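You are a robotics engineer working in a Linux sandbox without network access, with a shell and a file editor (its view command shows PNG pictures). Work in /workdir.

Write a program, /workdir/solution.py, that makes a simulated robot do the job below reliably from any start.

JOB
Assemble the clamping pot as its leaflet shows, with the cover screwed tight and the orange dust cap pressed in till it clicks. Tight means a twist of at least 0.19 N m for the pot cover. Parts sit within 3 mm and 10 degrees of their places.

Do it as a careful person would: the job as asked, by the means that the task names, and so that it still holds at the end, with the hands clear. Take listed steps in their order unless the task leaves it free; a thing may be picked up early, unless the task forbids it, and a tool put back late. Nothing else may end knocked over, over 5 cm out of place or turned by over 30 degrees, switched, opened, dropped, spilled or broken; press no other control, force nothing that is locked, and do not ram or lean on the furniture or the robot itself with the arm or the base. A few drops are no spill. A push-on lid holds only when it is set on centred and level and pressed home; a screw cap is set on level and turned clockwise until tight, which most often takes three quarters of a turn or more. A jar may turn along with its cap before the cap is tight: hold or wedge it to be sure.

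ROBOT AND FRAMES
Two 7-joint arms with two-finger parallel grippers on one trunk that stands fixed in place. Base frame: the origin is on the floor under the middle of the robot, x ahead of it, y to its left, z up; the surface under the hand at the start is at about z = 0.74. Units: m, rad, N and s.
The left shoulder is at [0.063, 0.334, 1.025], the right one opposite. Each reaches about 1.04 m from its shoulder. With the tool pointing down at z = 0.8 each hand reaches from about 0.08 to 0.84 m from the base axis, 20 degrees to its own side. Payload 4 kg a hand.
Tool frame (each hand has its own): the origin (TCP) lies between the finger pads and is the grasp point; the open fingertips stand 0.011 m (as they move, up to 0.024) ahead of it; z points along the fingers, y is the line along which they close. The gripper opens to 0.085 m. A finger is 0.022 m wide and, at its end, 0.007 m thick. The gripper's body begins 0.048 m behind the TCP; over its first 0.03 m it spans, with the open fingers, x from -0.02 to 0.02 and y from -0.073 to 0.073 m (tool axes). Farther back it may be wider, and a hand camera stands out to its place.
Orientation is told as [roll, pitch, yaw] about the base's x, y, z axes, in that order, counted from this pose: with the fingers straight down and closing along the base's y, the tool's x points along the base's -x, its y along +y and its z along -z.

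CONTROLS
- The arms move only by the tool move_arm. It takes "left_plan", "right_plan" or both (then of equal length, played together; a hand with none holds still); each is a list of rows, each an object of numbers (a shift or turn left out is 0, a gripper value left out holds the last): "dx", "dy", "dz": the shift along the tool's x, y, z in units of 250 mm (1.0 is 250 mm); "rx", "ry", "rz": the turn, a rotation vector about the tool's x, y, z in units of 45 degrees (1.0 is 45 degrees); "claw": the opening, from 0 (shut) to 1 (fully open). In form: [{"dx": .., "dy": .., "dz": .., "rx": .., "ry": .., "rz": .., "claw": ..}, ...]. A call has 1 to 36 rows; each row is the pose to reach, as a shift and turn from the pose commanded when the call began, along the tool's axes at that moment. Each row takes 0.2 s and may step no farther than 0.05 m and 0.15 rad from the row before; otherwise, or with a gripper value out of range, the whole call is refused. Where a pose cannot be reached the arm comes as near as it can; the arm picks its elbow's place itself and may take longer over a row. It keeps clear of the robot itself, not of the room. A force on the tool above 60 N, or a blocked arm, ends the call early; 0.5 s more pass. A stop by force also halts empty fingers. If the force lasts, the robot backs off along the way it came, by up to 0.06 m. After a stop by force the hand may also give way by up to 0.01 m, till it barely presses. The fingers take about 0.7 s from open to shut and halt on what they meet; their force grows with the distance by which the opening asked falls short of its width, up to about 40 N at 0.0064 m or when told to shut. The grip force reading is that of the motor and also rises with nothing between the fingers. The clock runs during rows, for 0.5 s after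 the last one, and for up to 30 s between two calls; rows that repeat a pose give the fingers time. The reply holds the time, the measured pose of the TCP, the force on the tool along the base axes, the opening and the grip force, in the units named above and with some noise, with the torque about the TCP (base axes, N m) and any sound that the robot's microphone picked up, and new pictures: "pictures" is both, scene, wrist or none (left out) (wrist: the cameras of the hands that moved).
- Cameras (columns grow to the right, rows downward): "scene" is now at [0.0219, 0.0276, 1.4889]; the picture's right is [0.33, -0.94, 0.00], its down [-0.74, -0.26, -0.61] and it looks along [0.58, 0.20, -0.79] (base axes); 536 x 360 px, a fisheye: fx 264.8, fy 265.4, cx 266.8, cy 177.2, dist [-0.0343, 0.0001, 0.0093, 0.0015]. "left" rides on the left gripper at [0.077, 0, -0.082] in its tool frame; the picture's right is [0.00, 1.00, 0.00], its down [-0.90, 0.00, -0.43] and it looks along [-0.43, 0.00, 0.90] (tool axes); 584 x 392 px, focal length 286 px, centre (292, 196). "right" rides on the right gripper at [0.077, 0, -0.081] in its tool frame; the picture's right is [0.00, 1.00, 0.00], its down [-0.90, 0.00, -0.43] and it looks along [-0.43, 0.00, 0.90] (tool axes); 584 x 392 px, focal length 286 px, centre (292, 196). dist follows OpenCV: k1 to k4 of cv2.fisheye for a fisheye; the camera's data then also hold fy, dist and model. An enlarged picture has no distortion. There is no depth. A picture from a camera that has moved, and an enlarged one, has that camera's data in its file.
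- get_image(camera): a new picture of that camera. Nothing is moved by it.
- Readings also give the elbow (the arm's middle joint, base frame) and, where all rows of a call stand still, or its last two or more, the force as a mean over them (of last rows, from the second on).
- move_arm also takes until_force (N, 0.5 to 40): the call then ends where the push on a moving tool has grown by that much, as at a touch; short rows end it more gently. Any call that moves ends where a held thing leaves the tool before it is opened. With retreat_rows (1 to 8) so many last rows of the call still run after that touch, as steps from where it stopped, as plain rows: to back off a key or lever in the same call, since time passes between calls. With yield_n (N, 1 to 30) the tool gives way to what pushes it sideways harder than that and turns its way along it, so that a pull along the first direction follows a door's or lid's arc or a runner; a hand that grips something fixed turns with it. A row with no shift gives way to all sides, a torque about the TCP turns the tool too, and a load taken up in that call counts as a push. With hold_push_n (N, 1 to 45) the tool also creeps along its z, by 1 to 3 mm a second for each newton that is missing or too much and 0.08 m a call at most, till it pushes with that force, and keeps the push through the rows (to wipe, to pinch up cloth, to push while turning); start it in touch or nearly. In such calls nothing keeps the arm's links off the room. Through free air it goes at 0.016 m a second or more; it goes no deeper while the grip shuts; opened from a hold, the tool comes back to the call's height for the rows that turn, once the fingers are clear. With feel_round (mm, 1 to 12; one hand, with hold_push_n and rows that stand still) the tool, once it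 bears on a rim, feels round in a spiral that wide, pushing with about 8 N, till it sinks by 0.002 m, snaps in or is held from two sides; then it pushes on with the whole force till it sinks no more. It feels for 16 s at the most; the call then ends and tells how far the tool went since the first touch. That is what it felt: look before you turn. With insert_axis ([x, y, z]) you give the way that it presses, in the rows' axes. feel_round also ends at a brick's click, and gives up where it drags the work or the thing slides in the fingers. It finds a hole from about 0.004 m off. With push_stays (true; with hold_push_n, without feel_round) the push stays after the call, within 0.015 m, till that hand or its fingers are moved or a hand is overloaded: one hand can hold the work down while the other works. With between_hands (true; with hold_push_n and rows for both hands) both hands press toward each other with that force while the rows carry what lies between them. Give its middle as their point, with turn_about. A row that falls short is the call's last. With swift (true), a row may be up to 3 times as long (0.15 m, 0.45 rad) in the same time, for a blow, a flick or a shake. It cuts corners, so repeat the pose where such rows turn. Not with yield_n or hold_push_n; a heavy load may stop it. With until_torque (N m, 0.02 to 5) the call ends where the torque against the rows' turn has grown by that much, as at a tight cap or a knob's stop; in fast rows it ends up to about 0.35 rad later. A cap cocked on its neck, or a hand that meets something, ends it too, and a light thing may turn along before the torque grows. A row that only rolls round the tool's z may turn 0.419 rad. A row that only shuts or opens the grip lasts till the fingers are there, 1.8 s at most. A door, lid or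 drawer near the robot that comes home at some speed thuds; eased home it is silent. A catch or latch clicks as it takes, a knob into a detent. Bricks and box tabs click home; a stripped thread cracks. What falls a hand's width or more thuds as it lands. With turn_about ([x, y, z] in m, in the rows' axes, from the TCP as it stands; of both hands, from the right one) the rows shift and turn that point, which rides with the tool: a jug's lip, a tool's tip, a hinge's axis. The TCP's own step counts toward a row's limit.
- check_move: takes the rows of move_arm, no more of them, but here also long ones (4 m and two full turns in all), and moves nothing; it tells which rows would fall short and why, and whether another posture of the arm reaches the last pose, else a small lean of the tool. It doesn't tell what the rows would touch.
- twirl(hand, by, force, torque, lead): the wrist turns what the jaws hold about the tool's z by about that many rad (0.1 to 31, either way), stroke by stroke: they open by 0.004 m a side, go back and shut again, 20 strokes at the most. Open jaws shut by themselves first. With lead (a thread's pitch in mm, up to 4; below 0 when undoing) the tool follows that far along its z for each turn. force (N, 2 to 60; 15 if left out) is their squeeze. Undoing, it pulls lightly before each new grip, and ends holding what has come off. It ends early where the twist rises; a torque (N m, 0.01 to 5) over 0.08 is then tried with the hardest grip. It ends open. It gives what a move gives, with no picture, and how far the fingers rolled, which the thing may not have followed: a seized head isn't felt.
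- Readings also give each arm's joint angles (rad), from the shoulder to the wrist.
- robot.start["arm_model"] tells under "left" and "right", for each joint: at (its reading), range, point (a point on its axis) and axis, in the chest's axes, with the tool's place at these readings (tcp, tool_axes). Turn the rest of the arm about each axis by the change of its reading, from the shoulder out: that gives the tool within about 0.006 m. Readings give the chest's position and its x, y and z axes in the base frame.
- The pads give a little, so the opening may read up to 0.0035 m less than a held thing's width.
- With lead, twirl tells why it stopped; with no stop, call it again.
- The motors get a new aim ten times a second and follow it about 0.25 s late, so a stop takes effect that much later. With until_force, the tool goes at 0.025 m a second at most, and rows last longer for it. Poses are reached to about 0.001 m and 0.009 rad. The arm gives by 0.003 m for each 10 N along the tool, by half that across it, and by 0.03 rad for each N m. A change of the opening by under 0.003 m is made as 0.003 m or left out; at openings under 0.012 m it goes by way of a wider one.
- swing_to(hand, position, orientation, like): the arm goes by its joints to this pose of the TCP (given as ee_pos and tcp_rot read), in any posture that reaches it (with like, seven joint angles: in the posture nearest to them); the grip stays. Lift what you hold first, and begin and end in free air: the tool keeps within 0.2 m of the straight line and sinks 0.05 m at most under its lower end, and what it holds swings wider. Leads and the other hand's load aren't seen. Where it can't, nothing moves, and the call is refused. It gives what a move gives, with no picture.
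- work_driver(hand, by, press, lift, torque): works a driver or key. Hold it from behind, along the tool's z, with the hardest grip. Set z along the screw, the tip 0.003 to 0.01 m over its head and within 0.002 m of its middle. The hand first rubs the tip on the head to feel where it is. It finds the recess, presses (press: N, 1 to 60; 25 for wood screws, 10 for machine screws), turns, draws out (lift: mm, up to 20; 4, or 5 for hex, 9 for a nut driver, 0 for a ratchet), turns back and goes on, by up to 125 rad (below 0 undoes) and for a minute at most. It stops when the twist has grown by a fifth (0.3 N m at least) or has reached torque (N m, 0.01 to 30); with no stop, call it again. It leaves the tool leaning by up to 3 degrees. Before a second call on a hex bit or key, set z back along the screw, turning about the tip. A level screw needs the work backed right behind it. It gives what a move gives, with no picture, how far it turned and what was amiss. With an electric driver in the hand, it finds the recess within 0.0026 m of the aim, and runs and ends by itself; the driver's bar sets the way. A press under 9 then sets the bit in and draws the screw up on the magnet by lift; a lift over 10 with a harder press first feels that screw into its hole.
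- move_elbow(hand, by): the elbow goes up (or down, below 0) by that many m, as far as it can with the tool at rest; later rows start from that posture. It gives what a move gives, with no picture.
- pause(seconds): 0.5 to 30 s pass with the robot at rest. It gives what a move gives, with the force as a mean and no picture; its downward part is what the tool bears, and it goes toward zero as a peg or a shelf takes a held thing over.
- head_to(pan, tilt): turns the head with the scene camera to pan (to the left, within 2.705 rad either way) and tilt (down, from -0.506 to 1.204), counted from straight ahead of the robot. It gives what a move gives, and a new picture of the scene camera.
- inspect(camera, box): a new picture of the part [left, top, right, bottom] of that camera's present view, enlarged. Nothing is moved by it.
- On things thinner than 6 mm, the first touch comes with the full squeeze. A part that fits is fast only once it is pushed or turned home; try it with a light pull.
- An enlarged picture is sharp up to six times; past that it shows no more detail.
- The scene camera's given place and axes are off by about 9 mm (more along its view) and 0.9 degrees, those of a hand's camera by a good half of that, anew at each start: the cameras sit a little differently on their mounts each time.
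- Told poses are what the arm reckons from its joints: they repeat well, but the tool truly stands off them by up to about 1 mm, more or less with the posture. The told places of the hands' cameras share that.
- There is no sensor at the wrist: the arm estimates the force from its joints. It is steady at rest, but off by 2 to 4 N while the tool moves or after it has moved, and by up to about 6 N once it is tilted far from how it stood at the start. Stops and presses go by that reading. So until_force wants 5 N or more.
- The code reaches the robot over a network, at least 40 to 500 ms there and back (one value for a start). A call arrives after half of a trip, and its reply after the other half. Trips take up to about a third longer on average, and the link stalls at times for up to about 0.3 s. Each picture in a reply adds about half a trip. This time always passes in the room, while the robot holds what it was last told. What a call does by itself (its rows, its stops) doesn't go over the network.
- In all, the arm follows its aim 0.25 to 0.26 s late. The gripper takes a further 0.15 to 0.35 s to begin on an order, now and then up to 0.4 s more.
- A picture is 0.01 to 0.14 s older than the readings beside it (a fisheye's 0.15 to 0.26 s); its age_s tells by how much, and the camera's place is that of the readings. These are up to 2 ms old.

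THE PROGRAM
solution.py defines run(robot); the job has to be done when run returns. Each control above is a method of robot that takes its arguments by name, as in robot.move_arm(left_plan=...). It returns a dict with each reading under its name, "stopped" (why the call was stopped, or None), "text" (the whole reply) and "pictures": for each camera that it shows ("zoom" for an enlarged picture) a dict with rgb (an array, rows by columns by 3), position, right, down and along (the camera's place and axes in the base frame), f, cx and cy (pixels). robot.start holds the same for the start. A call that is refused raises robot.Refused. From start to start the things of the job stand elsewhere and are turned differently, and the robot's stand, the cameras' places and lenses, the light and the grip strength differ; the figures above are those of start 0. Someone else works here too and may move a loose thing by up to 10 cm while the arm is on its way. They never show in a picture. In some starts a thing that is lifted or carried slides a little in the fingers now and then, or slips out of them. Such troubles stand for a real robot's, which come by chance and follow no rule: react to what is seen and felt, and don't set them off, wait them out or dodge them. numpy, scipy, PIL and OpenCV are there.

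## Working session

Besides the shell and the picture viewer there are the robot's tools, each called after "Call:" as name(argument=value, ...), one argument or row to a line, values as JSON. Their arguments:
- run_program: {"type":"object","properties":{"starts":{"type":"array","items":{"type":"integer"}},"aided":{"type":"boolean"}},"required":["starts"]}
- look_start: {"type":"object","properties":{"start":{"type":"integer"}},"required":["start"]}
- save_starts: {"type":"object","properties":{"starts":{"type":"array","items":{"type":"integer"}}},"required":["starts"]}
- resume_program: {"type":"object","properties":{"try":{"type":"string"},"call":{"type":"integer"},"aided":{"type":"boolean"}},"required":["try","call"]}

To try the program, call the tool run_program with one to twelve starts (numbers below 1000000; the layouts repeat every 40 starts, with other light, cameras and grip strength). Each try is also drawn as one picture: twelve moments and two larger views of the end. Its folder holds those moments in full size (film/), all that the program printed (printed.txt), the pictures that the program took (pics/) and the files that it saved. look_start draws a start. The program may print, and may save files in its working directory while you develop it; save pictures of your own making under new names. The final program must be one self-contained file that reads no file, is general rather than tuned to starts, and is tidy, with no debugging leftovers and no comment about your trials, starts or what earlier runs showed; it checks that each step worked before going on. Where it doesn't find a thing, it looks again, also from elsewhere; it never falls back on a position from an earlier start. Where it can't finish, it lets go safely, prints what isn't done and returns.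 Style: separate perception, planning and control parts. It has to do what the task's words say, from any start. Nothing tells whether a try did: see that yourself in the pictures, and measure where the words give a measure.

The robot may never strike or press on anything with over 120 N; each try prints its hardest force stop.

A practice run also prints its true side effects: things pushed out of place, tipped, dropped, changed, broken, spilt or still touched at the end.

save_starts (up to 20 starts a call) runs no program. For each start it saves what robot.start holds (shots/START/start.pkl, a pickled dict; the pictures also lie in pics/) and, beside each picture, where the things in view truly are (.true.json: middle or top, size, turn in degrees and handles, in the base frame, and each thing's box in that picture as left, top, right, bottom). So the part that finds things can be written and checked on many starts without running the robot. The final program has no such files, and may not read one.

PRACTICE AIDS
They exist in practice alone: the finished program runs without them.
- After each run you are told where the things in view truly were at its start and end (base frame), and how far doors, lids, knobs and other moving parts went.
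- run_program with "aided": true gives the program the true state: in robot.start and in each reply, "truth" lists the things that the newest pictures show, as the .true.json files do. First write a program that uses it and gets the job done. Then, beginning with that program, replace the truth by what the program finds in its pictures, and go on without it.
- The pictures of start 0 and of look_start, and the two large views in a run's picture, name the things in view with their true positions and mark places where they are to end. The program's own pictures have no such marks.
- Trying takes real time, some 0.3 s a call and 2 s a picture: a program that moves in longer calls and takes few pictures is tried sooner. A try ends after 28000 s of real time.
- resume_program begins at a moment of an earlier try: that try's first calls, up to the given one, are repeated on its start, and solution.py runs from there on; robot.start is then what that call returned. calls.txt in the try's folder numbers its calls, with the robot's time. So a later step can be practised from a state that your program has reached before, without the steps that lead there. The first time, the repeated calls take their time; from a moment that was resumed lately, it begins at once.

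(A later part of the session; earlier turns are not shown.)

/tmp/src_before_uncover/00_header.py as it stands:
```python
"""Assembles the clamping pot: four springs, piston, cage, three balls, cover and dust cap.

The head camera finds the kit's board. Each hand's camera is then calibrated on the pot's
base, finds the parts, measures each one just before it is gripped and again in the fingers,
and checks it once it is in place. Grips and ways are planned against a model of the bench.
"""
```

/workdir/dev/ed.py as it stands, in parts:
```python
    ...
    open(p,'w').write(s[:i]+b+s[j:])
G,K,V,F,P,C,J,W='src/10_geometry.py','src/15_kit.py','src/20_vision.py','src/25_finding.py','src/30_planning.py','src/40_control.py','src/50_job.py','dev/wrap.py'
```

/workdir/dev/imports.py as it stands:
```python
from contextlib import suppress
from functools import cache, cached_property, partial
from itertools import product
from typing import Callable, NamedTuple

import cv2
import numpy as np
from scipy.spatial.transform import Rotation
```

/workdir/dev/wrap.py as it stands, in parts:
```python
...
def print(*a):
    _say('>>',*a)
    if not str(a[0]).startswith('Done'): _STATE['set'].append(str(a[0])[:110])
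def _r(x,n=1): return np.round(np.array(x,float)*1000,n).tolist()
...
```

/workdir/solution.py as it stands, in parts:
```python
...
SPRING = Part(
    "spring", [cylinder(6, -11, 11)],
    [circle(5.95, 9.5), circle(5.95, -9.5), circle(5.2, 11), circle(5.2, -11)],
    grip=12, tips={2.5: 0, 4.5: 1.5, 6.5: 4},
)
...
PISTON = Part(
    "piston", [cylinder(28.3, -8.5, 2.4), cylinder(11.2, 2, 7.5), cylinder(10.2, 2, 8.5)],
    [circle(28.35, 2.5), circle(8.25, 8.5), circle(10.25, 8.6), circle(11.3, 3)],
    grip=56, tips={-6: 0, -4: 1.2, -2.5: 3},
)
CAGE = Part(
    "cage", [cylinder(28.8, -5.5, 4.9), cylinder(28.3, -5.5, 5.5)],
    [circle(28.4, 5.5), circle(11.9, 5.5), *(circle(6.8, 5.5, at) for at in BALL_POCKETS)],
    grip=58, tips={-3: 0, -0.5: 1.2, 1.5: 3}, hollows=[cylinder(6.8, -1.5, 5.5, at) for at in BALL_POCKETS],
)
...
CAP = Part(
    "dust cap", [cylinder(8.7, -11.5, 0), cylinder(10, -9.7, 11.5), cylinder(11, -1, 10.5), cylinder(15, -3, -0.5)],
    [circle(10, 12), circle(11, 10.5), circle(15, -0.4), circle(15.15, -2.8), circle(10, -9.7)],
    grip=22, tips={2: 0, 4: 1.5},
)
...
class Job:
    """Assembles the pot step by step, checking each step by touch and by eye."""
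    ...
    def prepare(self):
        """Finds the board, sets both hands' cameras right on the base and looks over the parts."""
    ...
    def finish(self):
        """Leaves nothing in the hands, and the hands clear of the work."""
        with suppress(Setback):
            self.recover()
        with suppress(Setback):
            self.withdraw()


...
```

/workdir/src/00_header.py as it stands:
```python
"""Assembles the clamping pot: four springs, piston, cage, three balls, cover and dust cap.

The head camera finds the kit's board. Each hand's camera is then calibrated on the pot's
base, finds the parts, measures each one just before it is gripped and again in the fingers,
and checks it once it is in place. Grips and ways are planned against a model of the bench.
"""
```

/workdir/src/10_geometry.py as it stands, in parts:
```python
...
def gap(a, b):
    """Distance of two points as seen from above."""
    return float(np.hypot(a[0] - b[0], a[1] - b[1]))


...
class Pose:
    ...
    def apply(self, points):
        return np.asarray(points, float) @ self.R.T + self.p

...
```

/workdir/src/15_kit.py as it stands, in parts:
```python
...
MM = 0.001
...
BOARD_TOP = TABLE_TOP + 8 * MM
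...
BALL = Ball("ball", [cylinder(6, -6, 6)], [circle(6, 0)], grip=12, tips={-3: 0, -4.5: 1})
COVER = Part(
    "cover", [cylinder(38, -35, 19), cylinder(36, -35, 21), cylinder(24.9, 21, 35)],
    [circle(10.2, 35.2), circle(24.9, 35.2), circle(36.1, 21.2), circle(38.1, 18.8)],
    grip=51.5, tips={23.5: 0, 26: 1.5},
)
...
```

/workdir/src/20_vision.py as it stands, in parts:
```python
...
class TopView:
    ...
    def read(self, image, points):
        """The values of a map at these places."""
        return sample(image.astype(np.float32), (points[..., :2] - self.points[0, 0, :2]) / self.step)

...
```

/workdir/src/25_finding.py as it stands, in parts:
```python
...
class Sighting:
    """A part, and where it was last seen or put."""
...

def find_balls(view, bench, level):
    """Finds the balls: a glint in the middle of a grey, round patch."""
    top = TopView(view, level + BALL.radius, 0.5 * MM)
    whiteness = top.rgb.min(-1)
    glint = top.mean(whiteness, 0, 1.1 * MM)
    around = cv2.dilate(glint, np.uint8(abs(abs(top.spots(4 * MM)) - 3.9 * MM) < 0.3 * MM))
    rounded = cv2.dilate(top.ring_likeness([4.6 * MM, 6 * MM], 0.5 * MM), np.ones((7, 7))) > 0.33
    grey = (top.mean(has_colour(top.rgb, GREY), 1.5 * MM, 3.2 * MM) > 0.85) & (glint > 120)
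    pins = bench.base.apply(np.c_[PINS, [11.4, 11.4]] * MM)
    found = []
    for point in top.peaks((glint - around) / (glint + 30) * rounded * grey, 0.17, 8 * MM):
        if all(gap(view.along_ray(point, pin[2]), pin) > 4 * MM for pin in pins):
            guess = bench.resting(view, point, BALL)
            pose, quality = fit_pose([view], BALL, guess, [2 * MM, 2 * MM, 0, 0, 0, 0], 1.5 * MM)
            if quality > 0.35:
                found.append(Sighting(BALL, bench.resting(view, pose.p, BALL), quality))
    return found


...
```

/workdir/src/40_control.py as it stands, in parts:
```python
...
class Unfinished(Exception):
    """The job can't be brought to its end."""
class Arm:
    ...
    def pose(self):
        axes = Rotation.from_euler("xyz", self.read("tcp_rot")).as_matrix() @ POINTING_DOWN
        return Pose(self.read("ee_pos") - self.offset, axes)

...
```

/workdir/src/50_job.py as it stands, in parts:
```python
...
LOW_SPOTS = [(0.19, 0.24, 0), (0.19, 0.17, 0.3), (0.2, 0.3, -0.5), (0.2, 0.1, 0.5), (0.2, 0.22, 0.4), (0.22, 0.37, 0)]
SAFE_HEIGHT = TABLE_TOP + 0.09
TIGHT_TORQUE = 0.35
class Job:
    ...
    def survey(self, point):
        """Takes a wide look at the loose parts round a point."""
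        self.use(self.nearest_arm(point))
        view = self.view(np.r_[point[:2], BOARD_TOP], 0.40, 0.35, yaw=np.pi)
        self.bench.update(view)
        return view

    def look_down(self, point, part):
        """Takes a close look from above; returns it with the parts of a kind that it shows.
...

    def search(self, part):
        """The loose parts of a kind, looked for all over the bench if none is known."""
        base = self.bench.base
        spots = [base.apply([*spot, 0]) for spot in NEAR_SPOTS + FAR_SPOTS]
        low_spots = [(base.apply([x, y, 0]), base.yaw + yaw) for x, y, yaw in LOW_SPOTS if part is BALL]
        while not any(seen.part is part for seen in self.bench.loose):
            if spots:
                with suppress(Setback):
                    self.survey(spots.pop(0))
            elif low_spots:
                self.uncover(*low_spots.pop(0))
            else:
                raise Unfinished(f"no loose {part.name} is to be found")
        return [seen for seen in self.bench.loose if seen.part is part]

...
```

View /workdir/v/a.png

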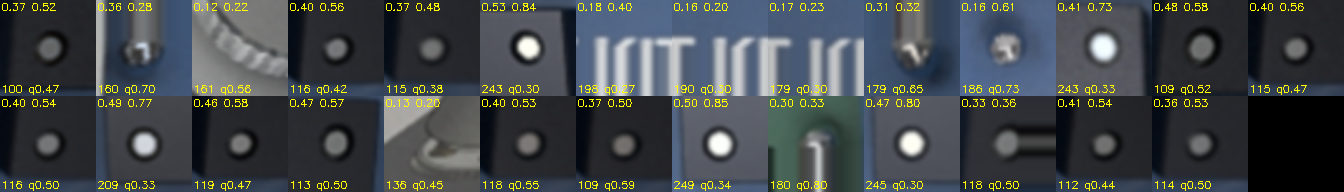

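```bash
cd /workdir && cat src/15_kit.py; cat src/40_control.py; cat build.sh; ls dev | tr '\n' ' '; ls shots | tr '\n' ' '
```

```text
# ======================================================================================
# The kit: shapes and measures
# ======================================================================================

MM = 0.001
TABLE_TOP = 0.740
BOARD_TOP = TABLE_TOP + 8 * MM
LEAFLET_WIDTH, LEAFLET_HEIGHT = 0.43, 0.265


class Prism(NamedTuple):
    """An upright box with rounded corners; with no half sides it is a cylinder."""

    low: float
    high: float
    radius: float = 0.0
    half: tuple = (0.0, 0.0)
    at: tuple = (0.0, 0.0)
    yaw: float = 0.0

    def aside(self, points):
        """Signed distance of points from the prism as seen from above."""
        x, y = points[..., 0] - self.at[0], points[..., 1] - self.at[1]
        cos, sin = np.cos(self.yaw), np.sin(self.yaw)
        u, v = abs(cos * x + sin * y) - self.half[0], abs(cos * y - sin * x) - self.half[1]
        outside = np.hypot(np.maximum(u, 0), np.maximum(v, 0))
        return outside + np.minimum(np.maximum(u, v), 0) - self.radius

    def holds(self, points, depth):
        z = points[..., 2]
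        return (self.aside(points) < -depth) & (z > self.low + depth) & (z < self.high - depth)

    def placed(self, pose):
        """An upright prism round this one, once it is moved to the pose (exact if that is level)."""
        ends = pose.apply([[*self.at, self.low], [*self.at, self.high]])
        sag = self.radius * np.sin(pose.tilt)
        heights = ends[:, 2].min() - sag, ends[:, 2].max() + sag
        middle = tuple(ends[:, :2].mean(0))
        if pose.tilt < 0.01:
            return Prism(*heights, self.radius, self.half, middle, self.yaw + pose.yaw)
        rounding = self.radius * np.cos(pose.tilt)
        half = gap(*ends) / 2, self.radius - rounding
        return Prism(*heights, rounding, half, middle, bearing(pose.axis))


def cylinder(radius, low, high, at=(0, 0)):
    """A cylinder from measures in mm."""
    return Prism(low * MM, high * MM, radius * MM, at=(at[0] * MM, at[1] * MM))


def box(half, low, high, at=(0, 0)):
    """A box from measures in mm."""
    return Prism(low * MM, high * MM, 0.0, (half[0] * MM, half[1] * MM), (at[0] * MM, at[1] * MM))


def circle(radius, z, at=(0, 0)):
    """Points and tangents along a circular edge, from measures in mm."""
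    angles = np.linspace(0, 2 * np.pi, 24 + int(1.4 * radius), endpoint=False)
    outward = np.stack([np.cos(angles), np.sin(angles), 0 * angles], axis=1)
    return np.stack([(radius * outward + [*at, z]) * MM, np.cross(UP, outward)])


def rectangle(half, z, at=(0, 0), per_side=16):
    """Points and tangents along the edges of a level rectangle, from measures in mm."""
    corners = np.array([(1, 1, 0), (-1, 1, 0), (-1, -1, 0), (1, -1, 0)]) * [*half, 0] + [*at, z]
    sides = [np.linspace(corners[k - 1], corners[k], per_side, endpoint=False) * MM for k in range(4)]
    return np.hstack([np.stack([side, unit(np.gradient(side, axis=0))]) for side in sides])


class Shape:
    """A solid body, the hollows in it, and the sharp edges that a camera can find on it."""

    def __init__(self, body, edges, hollows=()):
        self.body, self.edges, self.hollows = body, np.hstack(edges), hollows

    def edges_from(self, eye, up):
        return self.edges

    def outline(self, pose, eye):
        """Points and tangents of the edges that can be seen from `eye`, in the shape's axes."""
        eye = pose.local(eye)
        edges = self.edges_from(eye, UP @ pose.R)
        steps = np.array([1, 2, 4, 7, 10, 14, 19, 25, 35]) * MM
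        sight = edges[0] + steps[:, None, None] * unit(eye - edges[0])
        hidden = np.any([prism.holds(sight, 0.15 * MM) for prism in self.body], axis=(0, 1))
        return edges[:, ~hidden]


class Part(Shape):
    """A loose, round part. Its origin is its middle and its z axis is its axis.

    `grip` is its width where it is held (mm). `tips` gives the heights (mm) at which the
    fingertips may stand on it, each with a cost for how poorly they then hold.
    """

    def __init__(self, name, body, edges, grip, tips, hollows=()):
        super().__init__(body, edges, hollows)
        self.name, self.grip, self.tips = name, grip * MM, tips
        self.radius = max(prism.radius for prism in body)
        self.half_height = max(prism.high for prism in body)
        self.small = self.radius < 10 * MM
        self.ledge = max((prism.high for prism in body if prism.radius > self.grip / 2 + MM), default=-self.half_height)
        self.rims = [np.vstack([circle(prism.radius / MM, z / MM)[0] for z in prism[:2]]) for prism in body]
        self.surface = np.vstack(self.rims)

    def stance(self, axes):
        """The height of the middle over a level support, for the part turned like this."""
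        return -float((self.surface @ axes[2]).min())


class Ball(Part):
    """A mirror ball. Its edges are its contour and the image of the horizon on it."""

    def edges_from(self, eye, up):
        sight = unit(eye)
        ring = self.edges[0] / self.radius
        contour = ring @ turn(arc_between(UP, sight)).T
        horizon = unit(sight + ring @ turn(arc_between(UP, up)).T - 0.15 * up)
        loops = [np.stack([loop, np.roll(loop, 1, 0) - np.roll(loop, -1, 0)]) for loop in (contour, horizon)]
        return np.hstack(loops) * self.radius

    def outline(self, pose, eye):
        return self.edges_from(pose.local(eye), UP @ pose.R)


CORNERS = np.array([(1, 1), (-1, 1), (-1, -1), (1, -1)])
SPRING_POCKETS = 15 * CORNERS
BALL_POCKETS = [20.1 * heading(k * 2 * np.pi / 3)[:2] for k in range(3)]
PINS = 44 * CORNERS[1::2]
RACKS = [((17, 87.5), (45, 212.5)), ((13, 65), (-5, 215)), ((20, 20), (-85, -150))]

# The base and the board share their origin: the middle of the base's underside.
BASE = Shape(
    body=[box((55, 55), 0, 11.5), cylinder(33, 11, 21), cylinder(31.4, 11, 22), cylinder(7.5, 22, 46.5),
          cylinder(6, 22, 48)],
    edges=[rectangle((55, 55), 0.3), rectangle((55.1, 55.1), 11.2), circle(31.4, 22.2), circle(6, 48),
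           *(circle(7, 21.9, at) for at in SPRING_POCKETS), *(circle(3, 11.4, at) for at in PINS)],
    hollows=[cylinder(7, 13, 22, at) for at in SPRING_POCKETS],
)
BOARD_SLAB = box((149, 339), -8, 0, (-30, 0))
BOARD = Shape(
    body=[BOARD_SLAB, *(box(half, 0, 12, at) for half, at in RACKS)],
    edges=[rectangle(half, 11.9, at) for half, at in RACKS],
    hollows=[*(cylinder(7, 4, 12, (45, 145 + 45 * k)) for k in range(4)),
             *(cylinder(6, 8, 12, (-5, 170 + 45 * k)) for k in range(3)), cylinder(10.6, 4, 12, (-85, -150))],
)

SPRING = Part(
    "spring", [cylinder(6, -11, 11)],
    [circle(5.95, 9.5), circle(5.95, -9.5), circle(5.2, 11), circle(5.2, -11)],
    grip=12, tips={2.5: 0, 4.5: 1.5, 6.5: 4},
)
SPRING_HEAD = Shape([cylinder(6, 4, 11)], [circle(5.95, 9.5), circle(5.95, 4), circle(5.2, 11)])
PISTON = Part(
    "piston", [cylinder(28.3, -8.5, 2.4), cylinder(11.2, 2, 7.5), cylinder(10.2, 2, 8.5)],
    [circle(28.35, 2.5), circle(8.25, 8.5), circle(10.25, 8.6), circle(11.3, 3)],
    grip=56, tips={-6: 0, -4: 1.2, -2.5: 3},
)
CAGE = Part(
    "cage", [cylinder(28.8, -5.5, 4.9), cylinder(28.3, -5.5, 5.5)],
    [circle(28.4, 5.5), circle(11.9, 5.5), *(circle(6.8, 5.5, at) for at in BALL_POCKETS)],
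    grip=58, tips={-3: 0, -0.5: 1.2, 1.5: 3}, hollows=[cylinder(6.8, -1.5, 5.5, at) for at in BALL_POCKETS],
)
BALL = Ball("ball", [cylinder(6, -6, 6)], [circle(6, 0)], grip=12, tips={-3: 0, -4.5: 1})
COVER = Part(
    "cover", [cylinder(38, -35, 19), cylinder(36, -35, 21), cylinder(24.9, 21, 35)],
    [circle(10.2, 35.2), circle(24.9, 35.2), circle(36.1, 21.2), circle(38.1, 18.8)],
    grip=51.5, tips={23.5: 0, 26: 1.5},
)
CAP = Part(
    "dust cap", [cylinder(8.7, -11.5, 0), cylinder(10, -9.7, 11.5), cylinder(11, -1, 10.5), cylinder(15, -3, -0.5)],
    [circle(10, 12), circle(11, 10.5), circle(15, -0.4), circle(15.15, -2.8), circle(10, -9.7)],
    grip=22, tips={2: 0, 4: 1.5},
)
# The angles from upright at which a part rests once it has fallen over.
FALLEN_TILTS = {SPRING: [np.radians(90)], CAP: [np.radians(53), np.radians(110)]}

# Where the middles of the parts belong (m): in the base's axes, the balls in the cage's.
SPRING_SEATS = [Pose(np.r_[at, 24] * MM) for at in SPRING_POCKETS]
PISTON_SEAT = Pose([0, 0, 43.5 * MM])
CAGE_SEAT = Pose([0, 0, 51.5 * MM])
BALL_SEATS = [Pose(np.r_[at, 4.5] * MM) for at in BALL_POCKETS]
COVER_SET_ON = Pose([0, 0, 52 * MM])
COVER_SEAT = Pose([0, 0, 47 * MM])
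CAP_SET_IN = Pose([0, 0, 87 * MM])
CAP_SEAT = Pose([0, 0, 85.5 * MM])
THREAD_PITCH_MM = 1.5
# ======================================================================================
# Control: one arm with its gripper and camera
# ======================================================================================


class Setback(Exception):
    """A step went wrong in a way that allows another try."""


class Cramped(Setback):
    """An arm didn't get to a pose."""


class Unfinished(Exception):
    """The job can't be brought to its end."""


class Arm:
    """Moves an arm in the bench's coordinates, which differ from its own by a small offset."""

    def __init__(self, robot, side):
        self.robot, self.side, self.reading = robot, side, robot.start
        self.sign = 1.0 if side == "left" else -1.0
        self.offset, self.skew, self.gains = np.zeros(3), Pose(), np.ones(3)
        self.aim, self.parked, self.heard = self.pose, False, ""
        chest = Pose(robot.start["chest position"], np.transpose(robot.start["chest axes"]))
        self.reach = Reach(chest.apply(robot.start["arm_model"][side]["point"][1]))
        self.lens = View(robot.start["pictures"][side])
        self.mount = self.pose.inverse() @ self.lens.camera
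        rest = self.reach.shoulder + [0.27, 0.23 * self.sign, 0.0]
        self.rest = Pose(rest, attitude(self.reach.azimuth(rest) + np.pi))

    def read(self, name):
        return self.reading[f"{self.side}_{name}"]

    @property
    def pose(self):
        axes = Rotation.from_euler("xyz", self.read("tcp_rot")).as_matrix() @ POINTING_DOWN
        return Pose(self.read("ee_pos") - self.offset, axes)

    @property
    def width(self):
        return self.read("width")

    def call(self, control, **arguments):
        """Runs one of the robot's controls and keeps its readings."""
        try:
            self.reading, self.parked = getattr(self.robot, control)(**arguments), False
        except self.robot.Refused as refusal:
            raise Setback(f"{control} was refused: {refusal}") from refusal
        self.heard += self.reading.get("heard", "")
        return self.reading["stopped"]

    def play(self, poses, width=None, **options):
        """Takes the tool through poses, one a row. Returns why it was stopped, or None."""
        while poses:
            rows = []
            for pose in poses[:36]:
                step = self.aim.inverse() @ pose
                spin = Rotation.from_matrix(step.R).as_rotvec()
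                if np.linalg.norm(spin) > 2.9:
                    break
                row = dict(zip(("dx", "dy", "dz", "rx", "ry", "rz"), np.r_[step.p / 0.25, spin / (np.pi / 4)].tolist()))
                rows.append(row if width is None else {**row, "claw": float(min(width / FULL_OPENING, 1.0))})
            stopped = self.call("move_arm", **{f"{self.side}_plan": rows}, **options)
            self.aim, poses = poses[len(rows) - 1], poses[len(rows) :]
            if stopped:
                self.aim = self.pose
                if "left the tool" in stopped:
                    raise Setback("the part slipped out of the fingers")
                return stopped
            astray = np.linalg.norm(self.aim.p - self.pose.p) > 0.012 or angle_between(self.aim.R, self.pose.R) > 0.06
            if astray and not options:
                self.reach.barred = self.reach.barred[-2:] + [self.reach.wrist(self.aim)]
                self.aim = self.pose
                raise Cramped(f"the {self.side} arm fell short")
        return None

    def follow(self, poses, width=None):
        """Goes through free air from pose to pose and comes to rest at the last."""
        stopped = self.play(poses + poses[-1:] * 2, width)
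        if stopped:
            raise Setback(f"the {self.side} arm was {stopped}")
        self.aim = self.pose

    def go(self, goal, step=0.01, width=None):
        self.follow(between(self.reach, self.aim, goal, step), width)

    def home_in(self, goal):
        """Makes up for what is left between the tool and a goal close by."""
        for _ in range(3):
            apart = np.linalg.norm(self.pose.apply([0, 0, 0.03]) - goal.apply([0, 0, 0.03]))
            if apart < 0.3 * MM and angle_between(self.pose.R, goal.R) < 0.01:
                break
            self.go(goal)

    def feel_to(self, z, step, force):
        """Takes the tool straight down or up to a height, unless a force holds it. Returns whether one does."""
        line = self.aim
        for _ in range(4):
            before = self.aim.p[2]
            if not self.play(between(self.reach, self.aim, line.at_height(z), step), until_force=force):
                return False
            self.aim = line.at_height(self.pose.p[2])
            if abs(before - self.aim.p[2]) < 0.4 * MM:
                break
        return True

    def set_fingers(self, width):
        """Opens or shuts the fingers where they are, without pressing up or down."""
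        self.play([self.aim.at_height(self.pose.p[2])] * 3, width)

    def shut_slowly(self):
        """Shuts the fingers by small steps, which ease a ball out of their way instead of flicking it."""
        for width in np.arange(self.width - 3 * MM, 0.011, -3 * MM):
            self.play([self.aim.at_height(self.pose.p[2])], width)
        self.set_fingers(0.0)

    def twirl(self, by, torque):
        """Turns a threaded part until the twist rises to a torque. Returns how far, or None if it doesn't rise."""
        rolled, per_call, lead = 0.0, float(np.clip(by, -12, 12)), float(np.sign(by)) * THREAD_PITCH_MM
        while rolled < abs(by):
            stopped = self.call("twirl", hand=self.side, by=per_call, force=30, torque=torque, lead=lead)
            self.aim = self.pose
            rolled += max(abs(self.reading["fingers rolled"]), 2.0)
            if stopped:
                return rolled if "torque asked for" in stopped else None
        return None

    def rise(self, by, step=0.01):
        self.go(self.aim.raised(by), step)

    def park(self):
        """Brings the empty hand to rest beside the robot, with the arm in its plain posture."""
        joints = [-self.sign * self.reach.azimuth(self.rest.p), 0.0, 0.0, 2.0, 0.0, 1.1, 0.0]
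        orientation = Rotation.from_matrix(self.rest.R @ POINTING_DOWN).as_euler("xyz")
        position = self.rest.p + self.offset
        self.call("swing_to", hand=self.side, position=position.tolist(), orientation=orientation.tolist(), like=joints)
        self.aim, self.parked = self.pose, True

    def look(self, point, field):
        """An enlarged picture that spans `field` across at a point."""
        seen = (self.pose @ self.mount @ self.skew).local(point)
        half = np.clip(field / 2 * self.lens.focal[0] / seen[2], self.lens.size[0] / 12, self.lens.size[0] / 2)
        half = half * self.lens.size / self.lens.size[0]
        middle = np.clip(self.lens.pixels(seen), half, self.lens.size - half)
        box = np.r_[middle - half, middle + half].astype(int).tolist()
        view = View(self.robot.inspect(camera=self.side, box=box)["pictures"]["zoom"], self.gains)
        view.camera = (view.camera @ self.skew).shifted(-self.offset)
        return view
#!/bin/bash
cd /workdir
{ cat src/00_header.py dev/imports.py; for f in src/[1-9]*.py; do [ $f = src/10_geometry.py ] && printf '\n' || printf '\n\n'; cat $f; done; [ "$1" = final ] || cat dev/wrap.py; } > solution.py
python -c "import ast;ast.parse(open('/workdir/solution.py').read())" && wc -l solution.py
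allv.sh arm0.py base.py cal.pkl chk.py collect.py data.py e1.py e10.py e11.py e12.py e13.py e14.py e15.py e16.py e17.py e2.py e3.py e4.py e5.py e6.py e7.py e8.py e9.py ed.py imports.py inh.py last.py mk_resume.py reach.py rv.py show.py t_ball394.py t_base.py t_base2.py t_base3.py t_cap.py t_cast.py t_cov.py t_cov2.py t_disc.py t_disc2.py t_faint.py t_false.py t_find.py t_hand.py t_lean.py t_pis.py t_pis2.py t_pis3.py t_plan.py t_push.py t_relay.py t_seat.py t_seat2.py t_seat3.py wrap.py 0 1 10 11 12 13 14 15 16 17 18 19 2 3 4 5 6 7 8 9 
```

```bash
cd /workdir && cp -r src /tmp/src_v5 && python - <<'EOF'
import re
def sub(f,a,b):
    s=open(f).read(); assert s.count(a)==1,(f,a,s.count(a)); open(f,'w').write(s.replace(a,b))
f='src/25_finding.py'
sub(f,'''def find_balls(view, bench, level):
    """Finds the balls: a glint in the middle of a grey, round patch."""''','''def find_balls(view, bench, level, strictness=1.0):
    """Finds the balls: a glint in the middle of a grey, round patch. Less strictness lets doubtful ones pass."""''')
sub(f,"np.ones((7, 7))) > 0.33\n","np.ones((7, 7))) > 0.33 * strictness\n")
sub(f,"> 0.85) & (glint > 120)","> 0.85 * strictness) & (glint > 120 * strictness)")
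sub(f,"* rounded * grey, 0.17, 8 * MM)","* rounded * grey, 0.17 * strictness, 8 * MM)")
sub(f,'''            if quality > 0.35:
                found.append(Sighting(BALL''','''            if quality > 0.35 * strictness:
                found.append(Sighting(BALL''')
f='src/50_job.py'
sub(f,'''SAFE_HEIGHT =''','''# Where they look last, so that each place on the table is seen from several sides.
LAST_SPOTS = sorted(product(np.linspace(-0.21, 0.21, 4), np.linspace(-0.54, 0.54, 7)), key=np.linalg.norm)
SAFE_HEIGHT =''')
sub(f,'''    def search(self, part):''','''    def scour(self, point, part):
        """Takes a wide look round a point and, if a ball is missing, close ones at all that might be one."""
        view = self.survey(point)
        for seen in find_balls(view, self.bench, BOARD_TOP, strictness=0.6) if part is BALL else []:
            if gap(seen.pose.p, self.bench.base.p) > COVER.radius:
                self.look_down(seen.pose.p, BALL)

    def search(self, part):''')
sub(f,'''        while not any(seen.part is part for seen in self.bench.loose):
            if spots:''','''        last_spots = [base.apply([*spot, 0]) for spot in LAST_SPOTS]
        while not any(seen.part is part for seen in self.bench.loose):
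            if spots:''')
sub(f,'''            else:
                raise Unfinished(f"no loose''','''            elif last_spots:
                with suppress(Setback):
                    self.scour(last_spots.pop(0), part)
            else:
                raise Unfinished(f"no loose''')
EOF
cat dev/wrap.py; cat dev/mk_resume.py
```

```text
# ---- development logging
import builtins as _b, pickle as _pk, traceback as _tb, time as _time
_LOG=open('log.txt','w'); _VIEWS=[]; _STATE={'job':None,'n':0,'set':[]}
def _say(*a):
    j=_STATE['job']; t=max(x.reading['clock'] for x in j.arms) if j else 0
    _b.print('%6.1f #%d'%(t,_STATE['n']),*a,file=_LOG,flush=True)
def print(*a):
    _say('>>',*a)
    if not str(a[0]).startswith('Done'): _STATE['set'].append(str(a[0])[:110])
def _r(x,n=1): return np.round(np.array(x,float)*1000,n).tolist()
def _ps(p,rel=True):
    b=_STATE['job'].bench.base.p if rel else 0
    return '%s t%.0f y%.0f'%(_r(p.p-b),np.degrees(p.tilt),np.degrees(p.yaw))
def _hook(owner,name,after):
    f=getattr(owner,name) if owner else globals()[name]
    def g(*a,**k):
        r=f(*a,**k)
        try: after(r,*a,**k)
        except Exception: _say('LOGFAIL',_tb.format_exc())
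        return r
    setattr(owner,name,g) if owner else globals().__setitem__(name,g)
class _Robot:
    def __init__(s,r): s.r=r; s.start=r.start; s.Refused=r.Refused
    def __getattr__(s,n):
        def g(**k):
            _STATE['n']+=1; o=getattr(s.r,n)(**k)
            if n=='inspect': _STATE['truth']=o.get('truth')
            h=[l for l in o['text'].split('\n') if l.startswith(('heard','fingers rolled')) or 'since the first' in l]
            if h or (o.get('stopped') and 'force on the tool changed' not in o['stopped']): _say('   ',n,(o.get('stopped') or '')[:110],h,o.get('heard',''))
            return o
        return g
def _look(v,arm,point,field):
    _VIEWS.append(dict(n=_STATE['n'],jpg=cv2.imencode('.png',v.rgb.clip(0,255).astype(np.uint8))[1],cam=(v.camera.p,v.camera.R),focal=v.focal,middle=v.middle,side=arm.side,tool=(arm.pose.p,arm.pose.R),width=arm.width,truth=_STATE.get('truth'),items=[])); v.rec=_VIEWS[-1]
_NAMES={SPRING:'die spring',PISTON:'pot piston',CAGE:'ball cage',BALL:'steel ball',COVER:'pot cover',CAP:'dust cap'}
def _true(v,part,pose):
    T=v.rec['truth'] or []; c=[t for t in T if t['name']==_NAMES[part]]
    if not c or 'B' not in _STATE: return ''
    off=np.r_[(_STATE['B']-_STATE['job'].bench.base.p)[:2],0]; t=min(c,key=lambda t:np.linalg.norm(t['centre']-pose.p))
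    return 'ERR%s tilt%s'%(_r(pose.p+off-t['centre']),t['tilt'])
def _item(v,part,pose): v.rec['items'].append((part.name,pose.p,pose.R))
_hook(Arm,'look',_look)
def _upd(r,bench,v,level=0):
    for s in r: _item(v,s.part,s.pose)
    _say('  see',' '.join('%s%s%s q%.1f'%(s.part.name[:3],_r(s.pose.p-bench.base.p,0 if len(r)>5 else 1),'t%.0f'%np.degrees(s.pose.tilt) if s.pose.tilt>.05 else '',s.quality) for s in r).replace('.0,',',').replace('.0]',']').replace(', ',','))
_hook(Bench,'update',_upd)
_hook(None,'calibrate',lambda r,V,P:_say('cal',len(V),_r(r[0].p),_r(Rotation.from_matrix(r[0].R).as_rotvec()),_ps(r[1],0),'yaw %.4f q%.2f'%(r[1].yaw,r[2])))
def _meas(r,a,b,bench,seen): _item(b,r.part,r.pose); _say('  measure',r.part.name,_ps(r.pose),'d',_r(r.pose.p-seen.pose.p),'q%.2f'%r.quality,_true(b,r.part,r.pose))
_hook(None,'measure',_meas)
def _slip(v,part,tool,held):
    T=v.rec['truth'] or []; c=[t for t in T if t['name']==_NAMES[part]]; v.rec['held']=(part.name,held.p,held.R)
    if not c or 'B' not in _STATE: return ''
    off=np.r_[(_STATE['B']-_STATE['job'].bench.base.p)[:2],0]; p=(tool@held).p; t=min(c,key=lambda t:np.linalg.norm(t['centre']-p))
    return 'TRUEd%s'%_r(tool.local(t['centre']-off)-held.p)
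def _hand(r,v,part,tool,held): _item(v,part,tool@r[0]); _say('  inhand d',_r(r[0].p-held.p),'rot %.1f'%np.degrees(angle_between(r[0].R,held.R)),'q%.2f'%r[1],_true(v,part,tool@r[0]),_slip(v,part,tool,held))
_hook(None,'measure_in_hand',_hand)
_hook(None,'find_tucked_ball',lambda r,v,b,p:_say('  tucked',r and (_ps(r.pose),round(r.quality,2),_true(v,BALL,r.pose))))
_hook(None,'find_clutter',lambda r,v,b,s:r and _say('  clutter',[round(float(x.aside(s.pose.p))*1000) for x in r]))
_hook(Job,'close_in',lambda m,*a:_say('MOVE',m.seen.part.name,m.arm.side,'final' if m.final else 'aside','merit %.1f open %.0f'%(m.merit,m.opening*1000),'pick',_ps(m.pick),'place',_ps(m.place)))
_hook(Arm,'feel_to',lambda r,arm,z,step,force:_say('  feel',r,'dz %.1f'%((arm.pose.p[2]-z)*1000),'dxy',_r((arm.pose.p-arm.aim.p)[:2]),'F',np.round(arm.read('ft_force')).tolist()))
_hook(Arm,'home_in',lambda r,arm,g:np.linalg.norm(arm.pose.p-g.p)>.0004 and _say('  home',_r(arm.pose.p-g.p),'%.3f'%angle_between(arm.pose.R,g.R)))
_hook(Arm,'set_fingers',lambda r,arm,w:_say('  fingers %.1f -> %.1f'%(w*1000,arm.width*1000)))
_hook(Arm,'park',lambda r,arm:_say('park',arm.side,np.round(arm.read('joint angles'),2).tolist()))
_hook(Job,'empty_seats',lambda r,*a:_say('  empty',len(r)))
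_hook(Job,'prepare',lambda r,j:_say('board yaw %.4f'%j.bench.base.yaw,'offset',_r(j.arms[1].offset)))
_hook(None,'height_over',lambda r,v,part,seat:_say('  height',r and round(r*1000,1),_true(v,part,seat)))
_init=Job.__init__
def _ini(s,r): _init(s,r); _STATE['job']=s
Job.__init__=_ini
_Set=Setback.__init__
def _seti(s,*a):
    _Set(s,*a); j=_STATE['job']; _say('   !',a[0],'q',np.round(j.arm.read('joint angles'),2).tolist(),'at',_r(j.arm.pose.p,0))
Setback.__init__=_seti
_run=run
def run(robot):
    for t in robot.start.get('truth',[]):
        if t['name']=='clamping pot base': _STATE['B']=np.array(t['centre'])
    try: _run(_Robot(robot))
    except Exception: _say(_tb.format_exc()); _STATE['set'].append('CRASH '+_tb.format_exc()[-300:])
    _pk.dump(_VIEWS,open('views.pkl','wb')); _say('end cpu %.0f'%_time.process_time())
    _b.print('; '.join(_STATE['set'])[-500:] or 'clean')
"""python dev/mk_resume.py RUN exp.py : builds solution.py with the state of an earlier try at its tucked-ball look"""
import sys,re,os
a,b=sys.argv[1].split('_'); L=open('/workdir/runs/%03d_start%s/log.txt'%(int(a),b)).read().split('\n')
cal=[[eval(x) for x in re.findall(r'\[.*?\]',l)] for l in L if ' cal ' in l][-2:]
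by=[l for l in L if 'board yaw' in l][0]; yaw=float(by.split('yaw')[1].split()[0]); off=eval(re.search(r'\[.*?\]',by).group(0))
t=([l for l in L if 'tucked (' in l]+['#0 [0,0,0]']*2)[1]; n=int(re.search(r'#(\d+)',t).group(1)); p=eval(re.search(r'\[.*?\]',t).group(0))
src=f'''
def restore(robot):
    robot.start=dict(robot.start,pictures={{k:robot.get_image(camera=k)['pictures'][k] for k in ('left','right')}})
    job=Job(robot); cal={cal}
    job.bench=Bench(Pose(np.array(cal[0][2])*MM,turn(UP*{yaw})),[Prism(0.,.27,0.,(.05,.23),(.27,-.17))])
    job.bench.fitted=[Sighting(CAGE,job.bench.base@CAGE_SEAT)]
    job.bench.loose=[]
    job.arms[1].offset=np.array({off})*MM
    for arm,c in zip(job.arms,cal):
        arm.skew=Pose(np.array(c[0])*MM,turn(np.array(c[1])*MM)); arm.aim=arm.pose; arm.parked=gap(arm.pose.p,arm.rest.p)<.03
        if not arm.parked: job.arm=arm
    return job,Sighting(BALL,Pose(job.bench.base.p+np.array({p})*MM))
'''
os.system('cd /workdir && ./build.sh >/dev/null')
open('/workdir/solution.py','a').write(src+open(sys.argv[2]).read()); print('resume at',n)
```

```bash
cd /workdir && cat > dev/e18.py <<'EOF'

def _exp(robot):
    job=Job(robot); job.prepare(); base=job.bench.base
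    first=[(s.part,s.pose.p) for s in job.bench.loose]; extra=[]; n0=len(_VIEWS); fails=0
    for spot in LAST_SPOTS:
        try: job.scour(base.apply([*spot,0]),BALL)
        except Setback as e: fails+=1
        for s in job.bench.loose:
            if not any(p is s.part and gap(q,s.pose.p)<.02 for p,q in first+[(e[0],e[1]) for e in extra]): extra.append((s.part,s.pose.p,s.quality,_STATE['n']))
    job.finish()
    print('first',{p.name:sum(q is p for q,_ in first) for p in (SPRING,PISTON,CAGE,BALL,COVER,CAP)}.values(),'views',len(_VIEWS)-n0,'fails',fails)
    for e in extra: print('extra',e[0].name,_r(e[1]-base.p,0),'q%.2f #%d'%e[2:])
_run=_exp
EOF
./build.sh && cat dev/e18.py >> solution.py
```

```text
2228 solution.py
```

Call:
run_program(
  starts=[394,380,381,382,383,384],
)

```text
start 394: the program ran to its end; ended at 466 s after 200 calls; force stops 0; side effects: none; picture: runs/088_start394/film.png
truly, at the start (base frame, m): die spring middle [0.667, 0.113, 0.759], turned -58.0 degrees; die spring middle [0.588, 0.03, 0.759], turned 128.0 degrees; die spring middle [0.5, -0.009, 0.759], turned -178.0 degrees; die spring middle [0.734, 0.282, 0.751], turned -123.0 degrees; pot piston middle [0.609, 0.252, 0.756], turned -155.0 degrees; ball cage middle [0.761, 0.206, 0.753], turned -22.0 degrees; steel ball middle [0.553, 0.06, 0.754], turned -84.0 degrees; steel ball middle [0.531, 0.236, 0.754], turned 135.0 degrees; steel ball middle [0.696, 0.402, 0.746], turned 0.0 degrees; pot cover middle [0.649, -0.368, 0.783], turned 47.0 degrees; dust cap middle [0.528, -0.229, 0.759], turned -139.0 degrees; pot kit board middle [0.62, -0.08, 0.75], turned -90.0 degrees; clamping pot base middle [0.65, -0.08, 0.772], turned -90.0 degrees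; sliding jaw middle [0.71, 0.428, 0.751], turned 92.0 degrees; fixed jaw middle [0.71, 0.492, 0.751], turned 92.0 degrees; clamping knob middle [0.797, 0.408, 0.758], turned -90.0 degrees
truly, at the end (base frame, m): die spring middle [0.667, 0.113, 0.759], turned -58.0 degrees; die spring middle [0.588, 0.03, 0.759], turned 128.0 degrees; die spring middle [0.5, -0.009, 0.759], turned -178.0 degrees; die spring middle [0.734, 0.282, 0.751], turned -123.0 degrees; pot piston middle [0.609, 0.252, 0.756], turned -155.0 degrees; ball cage middle [0.761, 0.206, 0.753], turned -22.0 degrees; steel ball middle [0.553, 0.06, 0.754], turned -84.0 degrees; steel ball middle [0.531, 0.236, 0.754], turned 135.0 degrees; steel ball middle [0.696, 0.402, 0.746], turned 0.0 degrees; pot cover middle [0.649, -0.368, 0.783], turned 47.0 degrees; dust cap middle [0.528, -0.229, 0.759], turned -139.0 degrees
first; extra; extra; extra; extra

start 380: the program ran to its end; ended at 469 s after 190 calls; force stops 0; side effects: none; picture: runs/088_start380/film.png
truly, at the start (base frame, m): die spring middle [0.588, -0.037, 0.759], turned 168.0 degrees; die spring middle [0.567, 0.038, 0.759], turned -114.0 degrees; die spring middle [0.569, 0.156, 0.759], turned -172.0 degrees; die spring middle [0.736, 0.021, 0.751], turned -33.0 degrees; pot piston middle [0.498, 0.137, 0.756], turned -11.0 degrees; ball cage middle [0.524, -0.025, 0.753], turned 51.0 degrees; steel ball middle [0.621, -0.05, 0.754], turned -145.0 degrees; steel ball middle [0.686, -0.077, 0.754], turned -68.0 degrees; steel ball middle [0.494, -0.103, 0.754], turned -94.0 degrees; pot cover middle [0.644, -0.419, 0.783], turned -70.0 degrees; dust cap middle [0.548, -0.318, 0.761],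 turned 83.0 degrees; clamping pot base middle [0.6, -0.18, 0.772], turned -90.0 degrees; pot kit board middle [0.57, -0.18, 0.75], turned -90.0 degrees
truly, at the end (base frame, m): die spring middle [0.588, -0.037, 0.759], turned 168.0 degrees; die spring middle [0.567, 0.038, 0.759], turned -114.0 degrees; die spring middle [0.569, 0.156, 0.759], turned -172.0 degrees; die spring middle [0.736, 0.021, 0.751], turned -33.0 degrees; pot piston middle [0.498, 0.137, 0.756], turned -11.0 degrees; ball cage middle [0.524, -0.025, 0.753], turned 51.0 degrees; steel ball middle [0.621, -0.05, 0.754], turned -145.0 degrees; steel ball middle [0.686, -0.077, 0.754], turned -68.0 degrees; steel ball middle [0.494, -0.103, 0.754], turned -94.0 degrees; pot cover middle [0.644, -0.419, 0.783], turned -70.0 degrees; dust cap middle [0.548, -0.318, 0.761], turned 83.0 degrees
first; extra; extra; extra

start 381: the program ran to its end; ended at 432 s after 198 calls; force stops 0; side effects: none; picture: runs/088_start381/film.png
truly, at the start (base frame, m): die spring middle [0.501, 0.247, 0.759], turned -97.0 degrees; die spring middle [0.618, 0.332, 0.751], turned -116.0 degrees; die spring middle [0.747, 0.176, 0.759], turned -122.0 degrees; die spring middle [0.716, 0.29, 0.759], turned 72.0 degrees; pot piston middle [0.597, 0.2, 0.756], turned -75.0 degrees; ball cage middle [0.749, 0.079, 0.753], turned -117.0 degrees; steel ball middle [0.753, 0.257, 0.754], turned -132.0 degrees; steel ball middle [0.793, 0.243, 0.746], turned -143.0 degrees; steel ball middle [0.521, 0.044, 0.754], turned -170.0 degrees; pot cover middle [0.639, -0.298, 0.783], turned -90.0 degrees; dust cap middle [0.592, -0.132, 0.759], turned -32.0 degrees; clamping pot base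 middle [0.65, -0.03, 0.772], turned -90.0 degrees; pot kit board middle [0.62, -0.03, 0.75], turned -90.0 degrees; sliding jaw middle [0.71, 0.478, 0.751], turned 92.0 degrees
truly, at the end (base frame, m): die spring middle [0.501, 0.247, 0.759], turned -97.0 degrees; die spring middle [0.618, 0.332, 0.751], turned -116.0 degrees; die spring middle [0.747, 0.176, 0.759], turned -122.0 degrees; die spring middle [0.716, 0.29, 0.759], turned 72.0 degrees; pot piston middle [0.597, 0.2, 0.756], turned -75.0 degrees; ball cage middle [0.749, 0.079, 0.753], turned -117.0 degrees; steel ball middle [0.753, 0.257, 0.754], turned -132.0 degrees; steel ball middle [0.793, 0.243, 0.746], turned -143.0 degrees; steel ball middle [0.521, 0.044, 0.754], turned -170.0 degrees; pot cover middle [0.639, -0.298, 0.783], turned -90.0 degrees; dust cap middle [0.592, -0.132, 0.759], turned -32.0 degrees
first; extra; extra; extra

start 382: the program ran to its end; ended at 382 s after 190 calls; force stops 0; side effects: none; picture: runs/088_start382/film.png
truly, at the start (base frame, m): die spring middle [0.607, 0.006, 0.759], turned -2.0 degrees; die spring middle [0.41, 0.239, 0.759], turned 139.0 degrees; die spring middle [0.679, 0.201, 0.751], turned -166.0 degrees; die spring middle [0.508, 0.044, 0.759], turned -146.0 degrees; pot piston middle [0.439, 0.034, 0.756], turned 60.0 degrees; ball cage middle [0.493, 0.273, 0.751], turned 113.0 degrees; steel ball middle [0.571, 0.108, 0.754], turned 85.0 degrees; steel ball middle [0.584, 0.165, 0.766], turned 14.0 degrees; steel ball middle [0.401, 0.157, 0.754], turned -100.0 degrees; pot cover middle [0.608, -0.323, 0.783], turned -132.0 degrees; dust cap middle [0.391, -0.284, 0.759], turned 29.0 degrees; clamping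 pot base middle [0.55, -0.08, 0.772], turned -90.0 degrees; pot kit board middle [0.52, -0.08, 0.75], turned -90.0 degrees; sliding jaw middle [0.61, 0.428, 0.751], turned 92.0 degrees; clamping knob middle [0.697, 0.408, 0.758], turned -90.0 degrees; leaflet middle [0.868, -0.211, 0.873], turned -76.0 degrees
truly, at the end (base frame, m): die spring middle [0.607, 0.006, 0.759], turned -2.0 degrees; die spring middle [0.41, 0.239, 0.759], turned 139.0 degrees; die spring middle [0.679, 0.201, 0.751], turned -166.0 degrees; die spring middle [0.508, 0.044, 0.759], turned -146.0 degrees; pot piston middle [0.439, 0.034, 0.756], turned 60.0 degrees; ball cage middle [0.493, 0.273, 0.751], turned 113.0 degrees; steel ball middle [0.571, 0.108, 0.754], turned 85.0 degrees; steel ball middle [0.584, 0.165, 0.766], turned 14.0 degrees; steel ball middle [0.401, 0.157, 0.754], turned -100.0 degrees; pot cover middle [0.608, -0.323, 0.783], turned -132.0 degrees; dust cap middle [0.391, -0.284, 0.759], turned 29.0 degrees; fixed jaw middle [0.61, 0.492, 0.751], turned 92.0 degrees; sliding jaw middle [0.61, 0.428, 0.751], turned 92.0 degrees
first; extra; extra; extra

start 383: the program ran to its end; ended at 440 s after 200 calls; force stops 0; side effects: none; picture: runs/088_start383/film.png
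truly, at the start (base frame, m): die spring middle [0.629, -0.039, 0.759], turned 78.0 degrees; die spring middle [0.544, 0.217, 0.751], turned 101.0 degrees; die spring middle [0.669, 0.138, 0.759], turned -163.0 degrees; die spring middle [0.733, 0.112, 0.751], turned -98.0 degrees; pot piston middle [0.461, 0.186, 0.756], turned 73.0 degrees; ball cage middle [0.69, 0.2, 0.753], turned -31.0 degrees; steel ball middle [0.601, 0.165, 0.754], turned 149.0 degrees; steel ball middle [0.476, 0.064, 0.754], turned 23.0 degrees; steel ball middle [0.562, 0.1, 0.754], turned 41.0 degrees; pot cover middle [0.575, -0.383, 0.783], turned 70.0 degrees; dust cap middle [0.696, -0.309, 0.759], turned -56.0 degrees; sliding jaw middle [0.66, 0.378, 0.751], turned 92.0 degrees; fixed jaw middle [0.66, 0.442, 0.751], turned 92.0 degrees; clamping knob middle [0.747, 0.358, 0.758], turned -90.0 degrees; clamping pot base middle [0.6, -0.13, 0.772], turned -90.0 degrees; pot kit board middle [0.57, -0.13, 0.75], turned -90.0 degrees
truly, at the end (base frame, m): die spring middle [0.629, -0.039, 0.759], turned 78.0 degrees; die spring middle [0.544, 0.217, 0.751], turned 101.0 degrees; die spring middle [0.669, 0.138, 0.759], turned -163.0 degrees; die spring middle [0.733, 0.112, 0.751], turned -98.0 degrees; pot piston middle [0.461, 0.186, 0.756], turned 73.0 degrees; ball cage middle [0.69, 0.2, 0.753], turned -31.0 degrees; steel ball middle [0.601, 0.165, 0.754], turned 149.0 degrees; steel ball middle [0.476, 0.064, 0.754], turned 23.0 degrees; steel ball middle [0.562, 0.1, 0.754], turned 41.0 degrees; pot cover middle [0.575, -0.383, 0.783], turned 70.0 degrees; fixed jaw middle [0.66, 0.442, 0.751], turned 92.0 degrees
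first; extra; extra; extra

start 384: the program ran to its end; ended at 396 s after 186 calls; force stops 0; side effects: none; picture: runs/088_start384/film.png
truly, at the start (base frame, m): die spring middle [0.589, 0.293, 0.759], turned 122.0 degrees; die spring middle [0.474, 0.294, 0.759], turned 51.0 degrees; die spring middle [0.645, 0.168, 0.759], turned -149.0 degrees; die spring middle [0.666, 0.11, 0.759], turned -173.0 degrees; pot piston middle [0.414, 0.259, 0.756], turned -22.0 degrees; ball cage middle [0.411, 0.165, 0.753], turned -89.0 degrees; steel ball middle [0.593, 0.187, 0.766], turned 123.0 degrees; steel ball middle [0.614, 0.331, 0.746], turned 96.0 degrees; steel ball middle [0.463, 0.126, 0.754], turned 150.0 degrees; pot cover middle [0.59, -0.199, 0.783], turned -90.0 degrees; dust cap middle [0.616, -0.299, 0.759], turned -25.0 degrees; clamping pot base middle [0.55, -0.03, 0.772], turned -90.0 degrees; pot kit board middle [0.52, -0.03, 0.75], turned -90.0 degrees; leaflet middle [0.843, -0.157, 0.873], turned -100.0 degrees; sliding jaw middle [0.61, 0.478, 0.751], turned 92.0 degrees; clamping knob middle [0.697, 0.458, 0.758], turned -90.0 degrees
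truly, at the end (base frame, m): die spring middle [0.589, 0.293, 0.759], turned 122.0 degrees; die spring middle [0.474, 0.294, 0.759], turned 51.0 degrees; die spring middle [0.645, 0.168, 0.759], turned -149.0 degrees; die spring middle [0.666, 0.11, 0.759], turned -173.0 degrees; pot piston middle [0.414, 0.259, 0.756], turned -22.0 degrees; ball cage middle [0.411, 0.165, 0.753], turned -89.0 degrees; steel ball middle [0.593, 0.187, 0.766], turned 123.0 degrees; steel ball middle [0.614, 0.331, 0.746], turned 96.0 degrees; steel ball middle [0.463, 0.126, 0.754], turned 150.0 degrees; pot cover middle [0.59, -0.199, 0.783], turned -90.0 degrees; dust cap middle [0.616, -0.299, 0.759], turned -25.0 degrees; fixed jaw middle [0.61, 0.542, 0.751], turned 92.0 degrees; sliding jaw middle [0.61, 0.478, 0.751], turned 92.0 degrees
first; extra; extra; extra
```

```bash
cd /workdir && for d in runs/088_*; do echo $d; grep ">>" $d/log.txt | cut -c1-140; done
```

```text
runs/088_start380
 468.4 #190 >> first dict_values([4, 1, 1, 3, 1, 1]) views 62 fails 1
 468.4 #190 >> extra ball [102.0, 632.0, -2.0] q0.55 #127
 468.4 #190 >> extra ball [59.0, 632.0, -2.0] q0.66 #127
 468.4 #190 >> extra spring [313.0, 704.0, -2.0] q0.57 #187
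runs/088_start381
 431.6 #198 >> first dict_values([4, 1, 1, 3, 1, 1]) views 62 fails 0
 431.6 #198 >> extra ball [101.0, 632.0, -2.0] q0.62 #139
 431.6 #198 >> extra ball [59.0, 631.0, -2.0] q0.50 #139
 431.6 #198 >> extra spring [336.0, 735.0, -2.0] q0.20 #195
runs/088_start382
 382.1 #190 >> first dict_values([4, 1, 1, 3, 1, 1]) views 58 fails 0
 382.1 #190 >> extra ball [101.0, 632.0, -2.0] q0.56 #131
 382.1 #190 >> extra ball [59.0, 633.0, -2.0] q0.53 #131
 382.1 #190 >> extra spring [315.0, 709.0, -2.0] q0.46 #187
runs/088_start383
 440.0 #200 >> first dict_values([4, 1, 1, 3, 1, 1]) views 63 fails 0
 440.0 #200 >> extra ball [100.0, 632.0, -2.0] q0.62 #139
 440.0 #200 >> extra ball [58.0, 632.0, -2.0] q0.53 #139
 440.0 #200 >> extra spring [318.0, 728.0, 3.0] q0.37 #197
runs/088_start384
 396.4 #186 >> first dict_values([4, 1, 1, 3, 1, 1]) views 56 fails 0
 396.4 #186 >> extra dust cap [304.0, -100.0, 6.0] q0.41 #75
 396.4 #186 >> extra ball [58.0, 629.0, -2.0] q0.47 #153
 396.4 #186 >> extra spring [314.0, 728.0, 3.0] q0.40 #183
runs/088_start394
 465.9 #200 >> first dict_values([4, 1, 1, 2, 1, 1]) views 63 fails 0
 465.9 #200 >> extra dust cap [266.0, -169.0, 6.0] q0.41 #77
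 465.9 #200 >> extra ball [276.0, -242.0, -2.0] q0.38 #89
 465.9 #200 >> extra ball [47.0, 482.0, -2.0] q0.67 #115
 465.9 #200 >> extra ball [58.0, 629.0, -2.0] q0.52 #169
```

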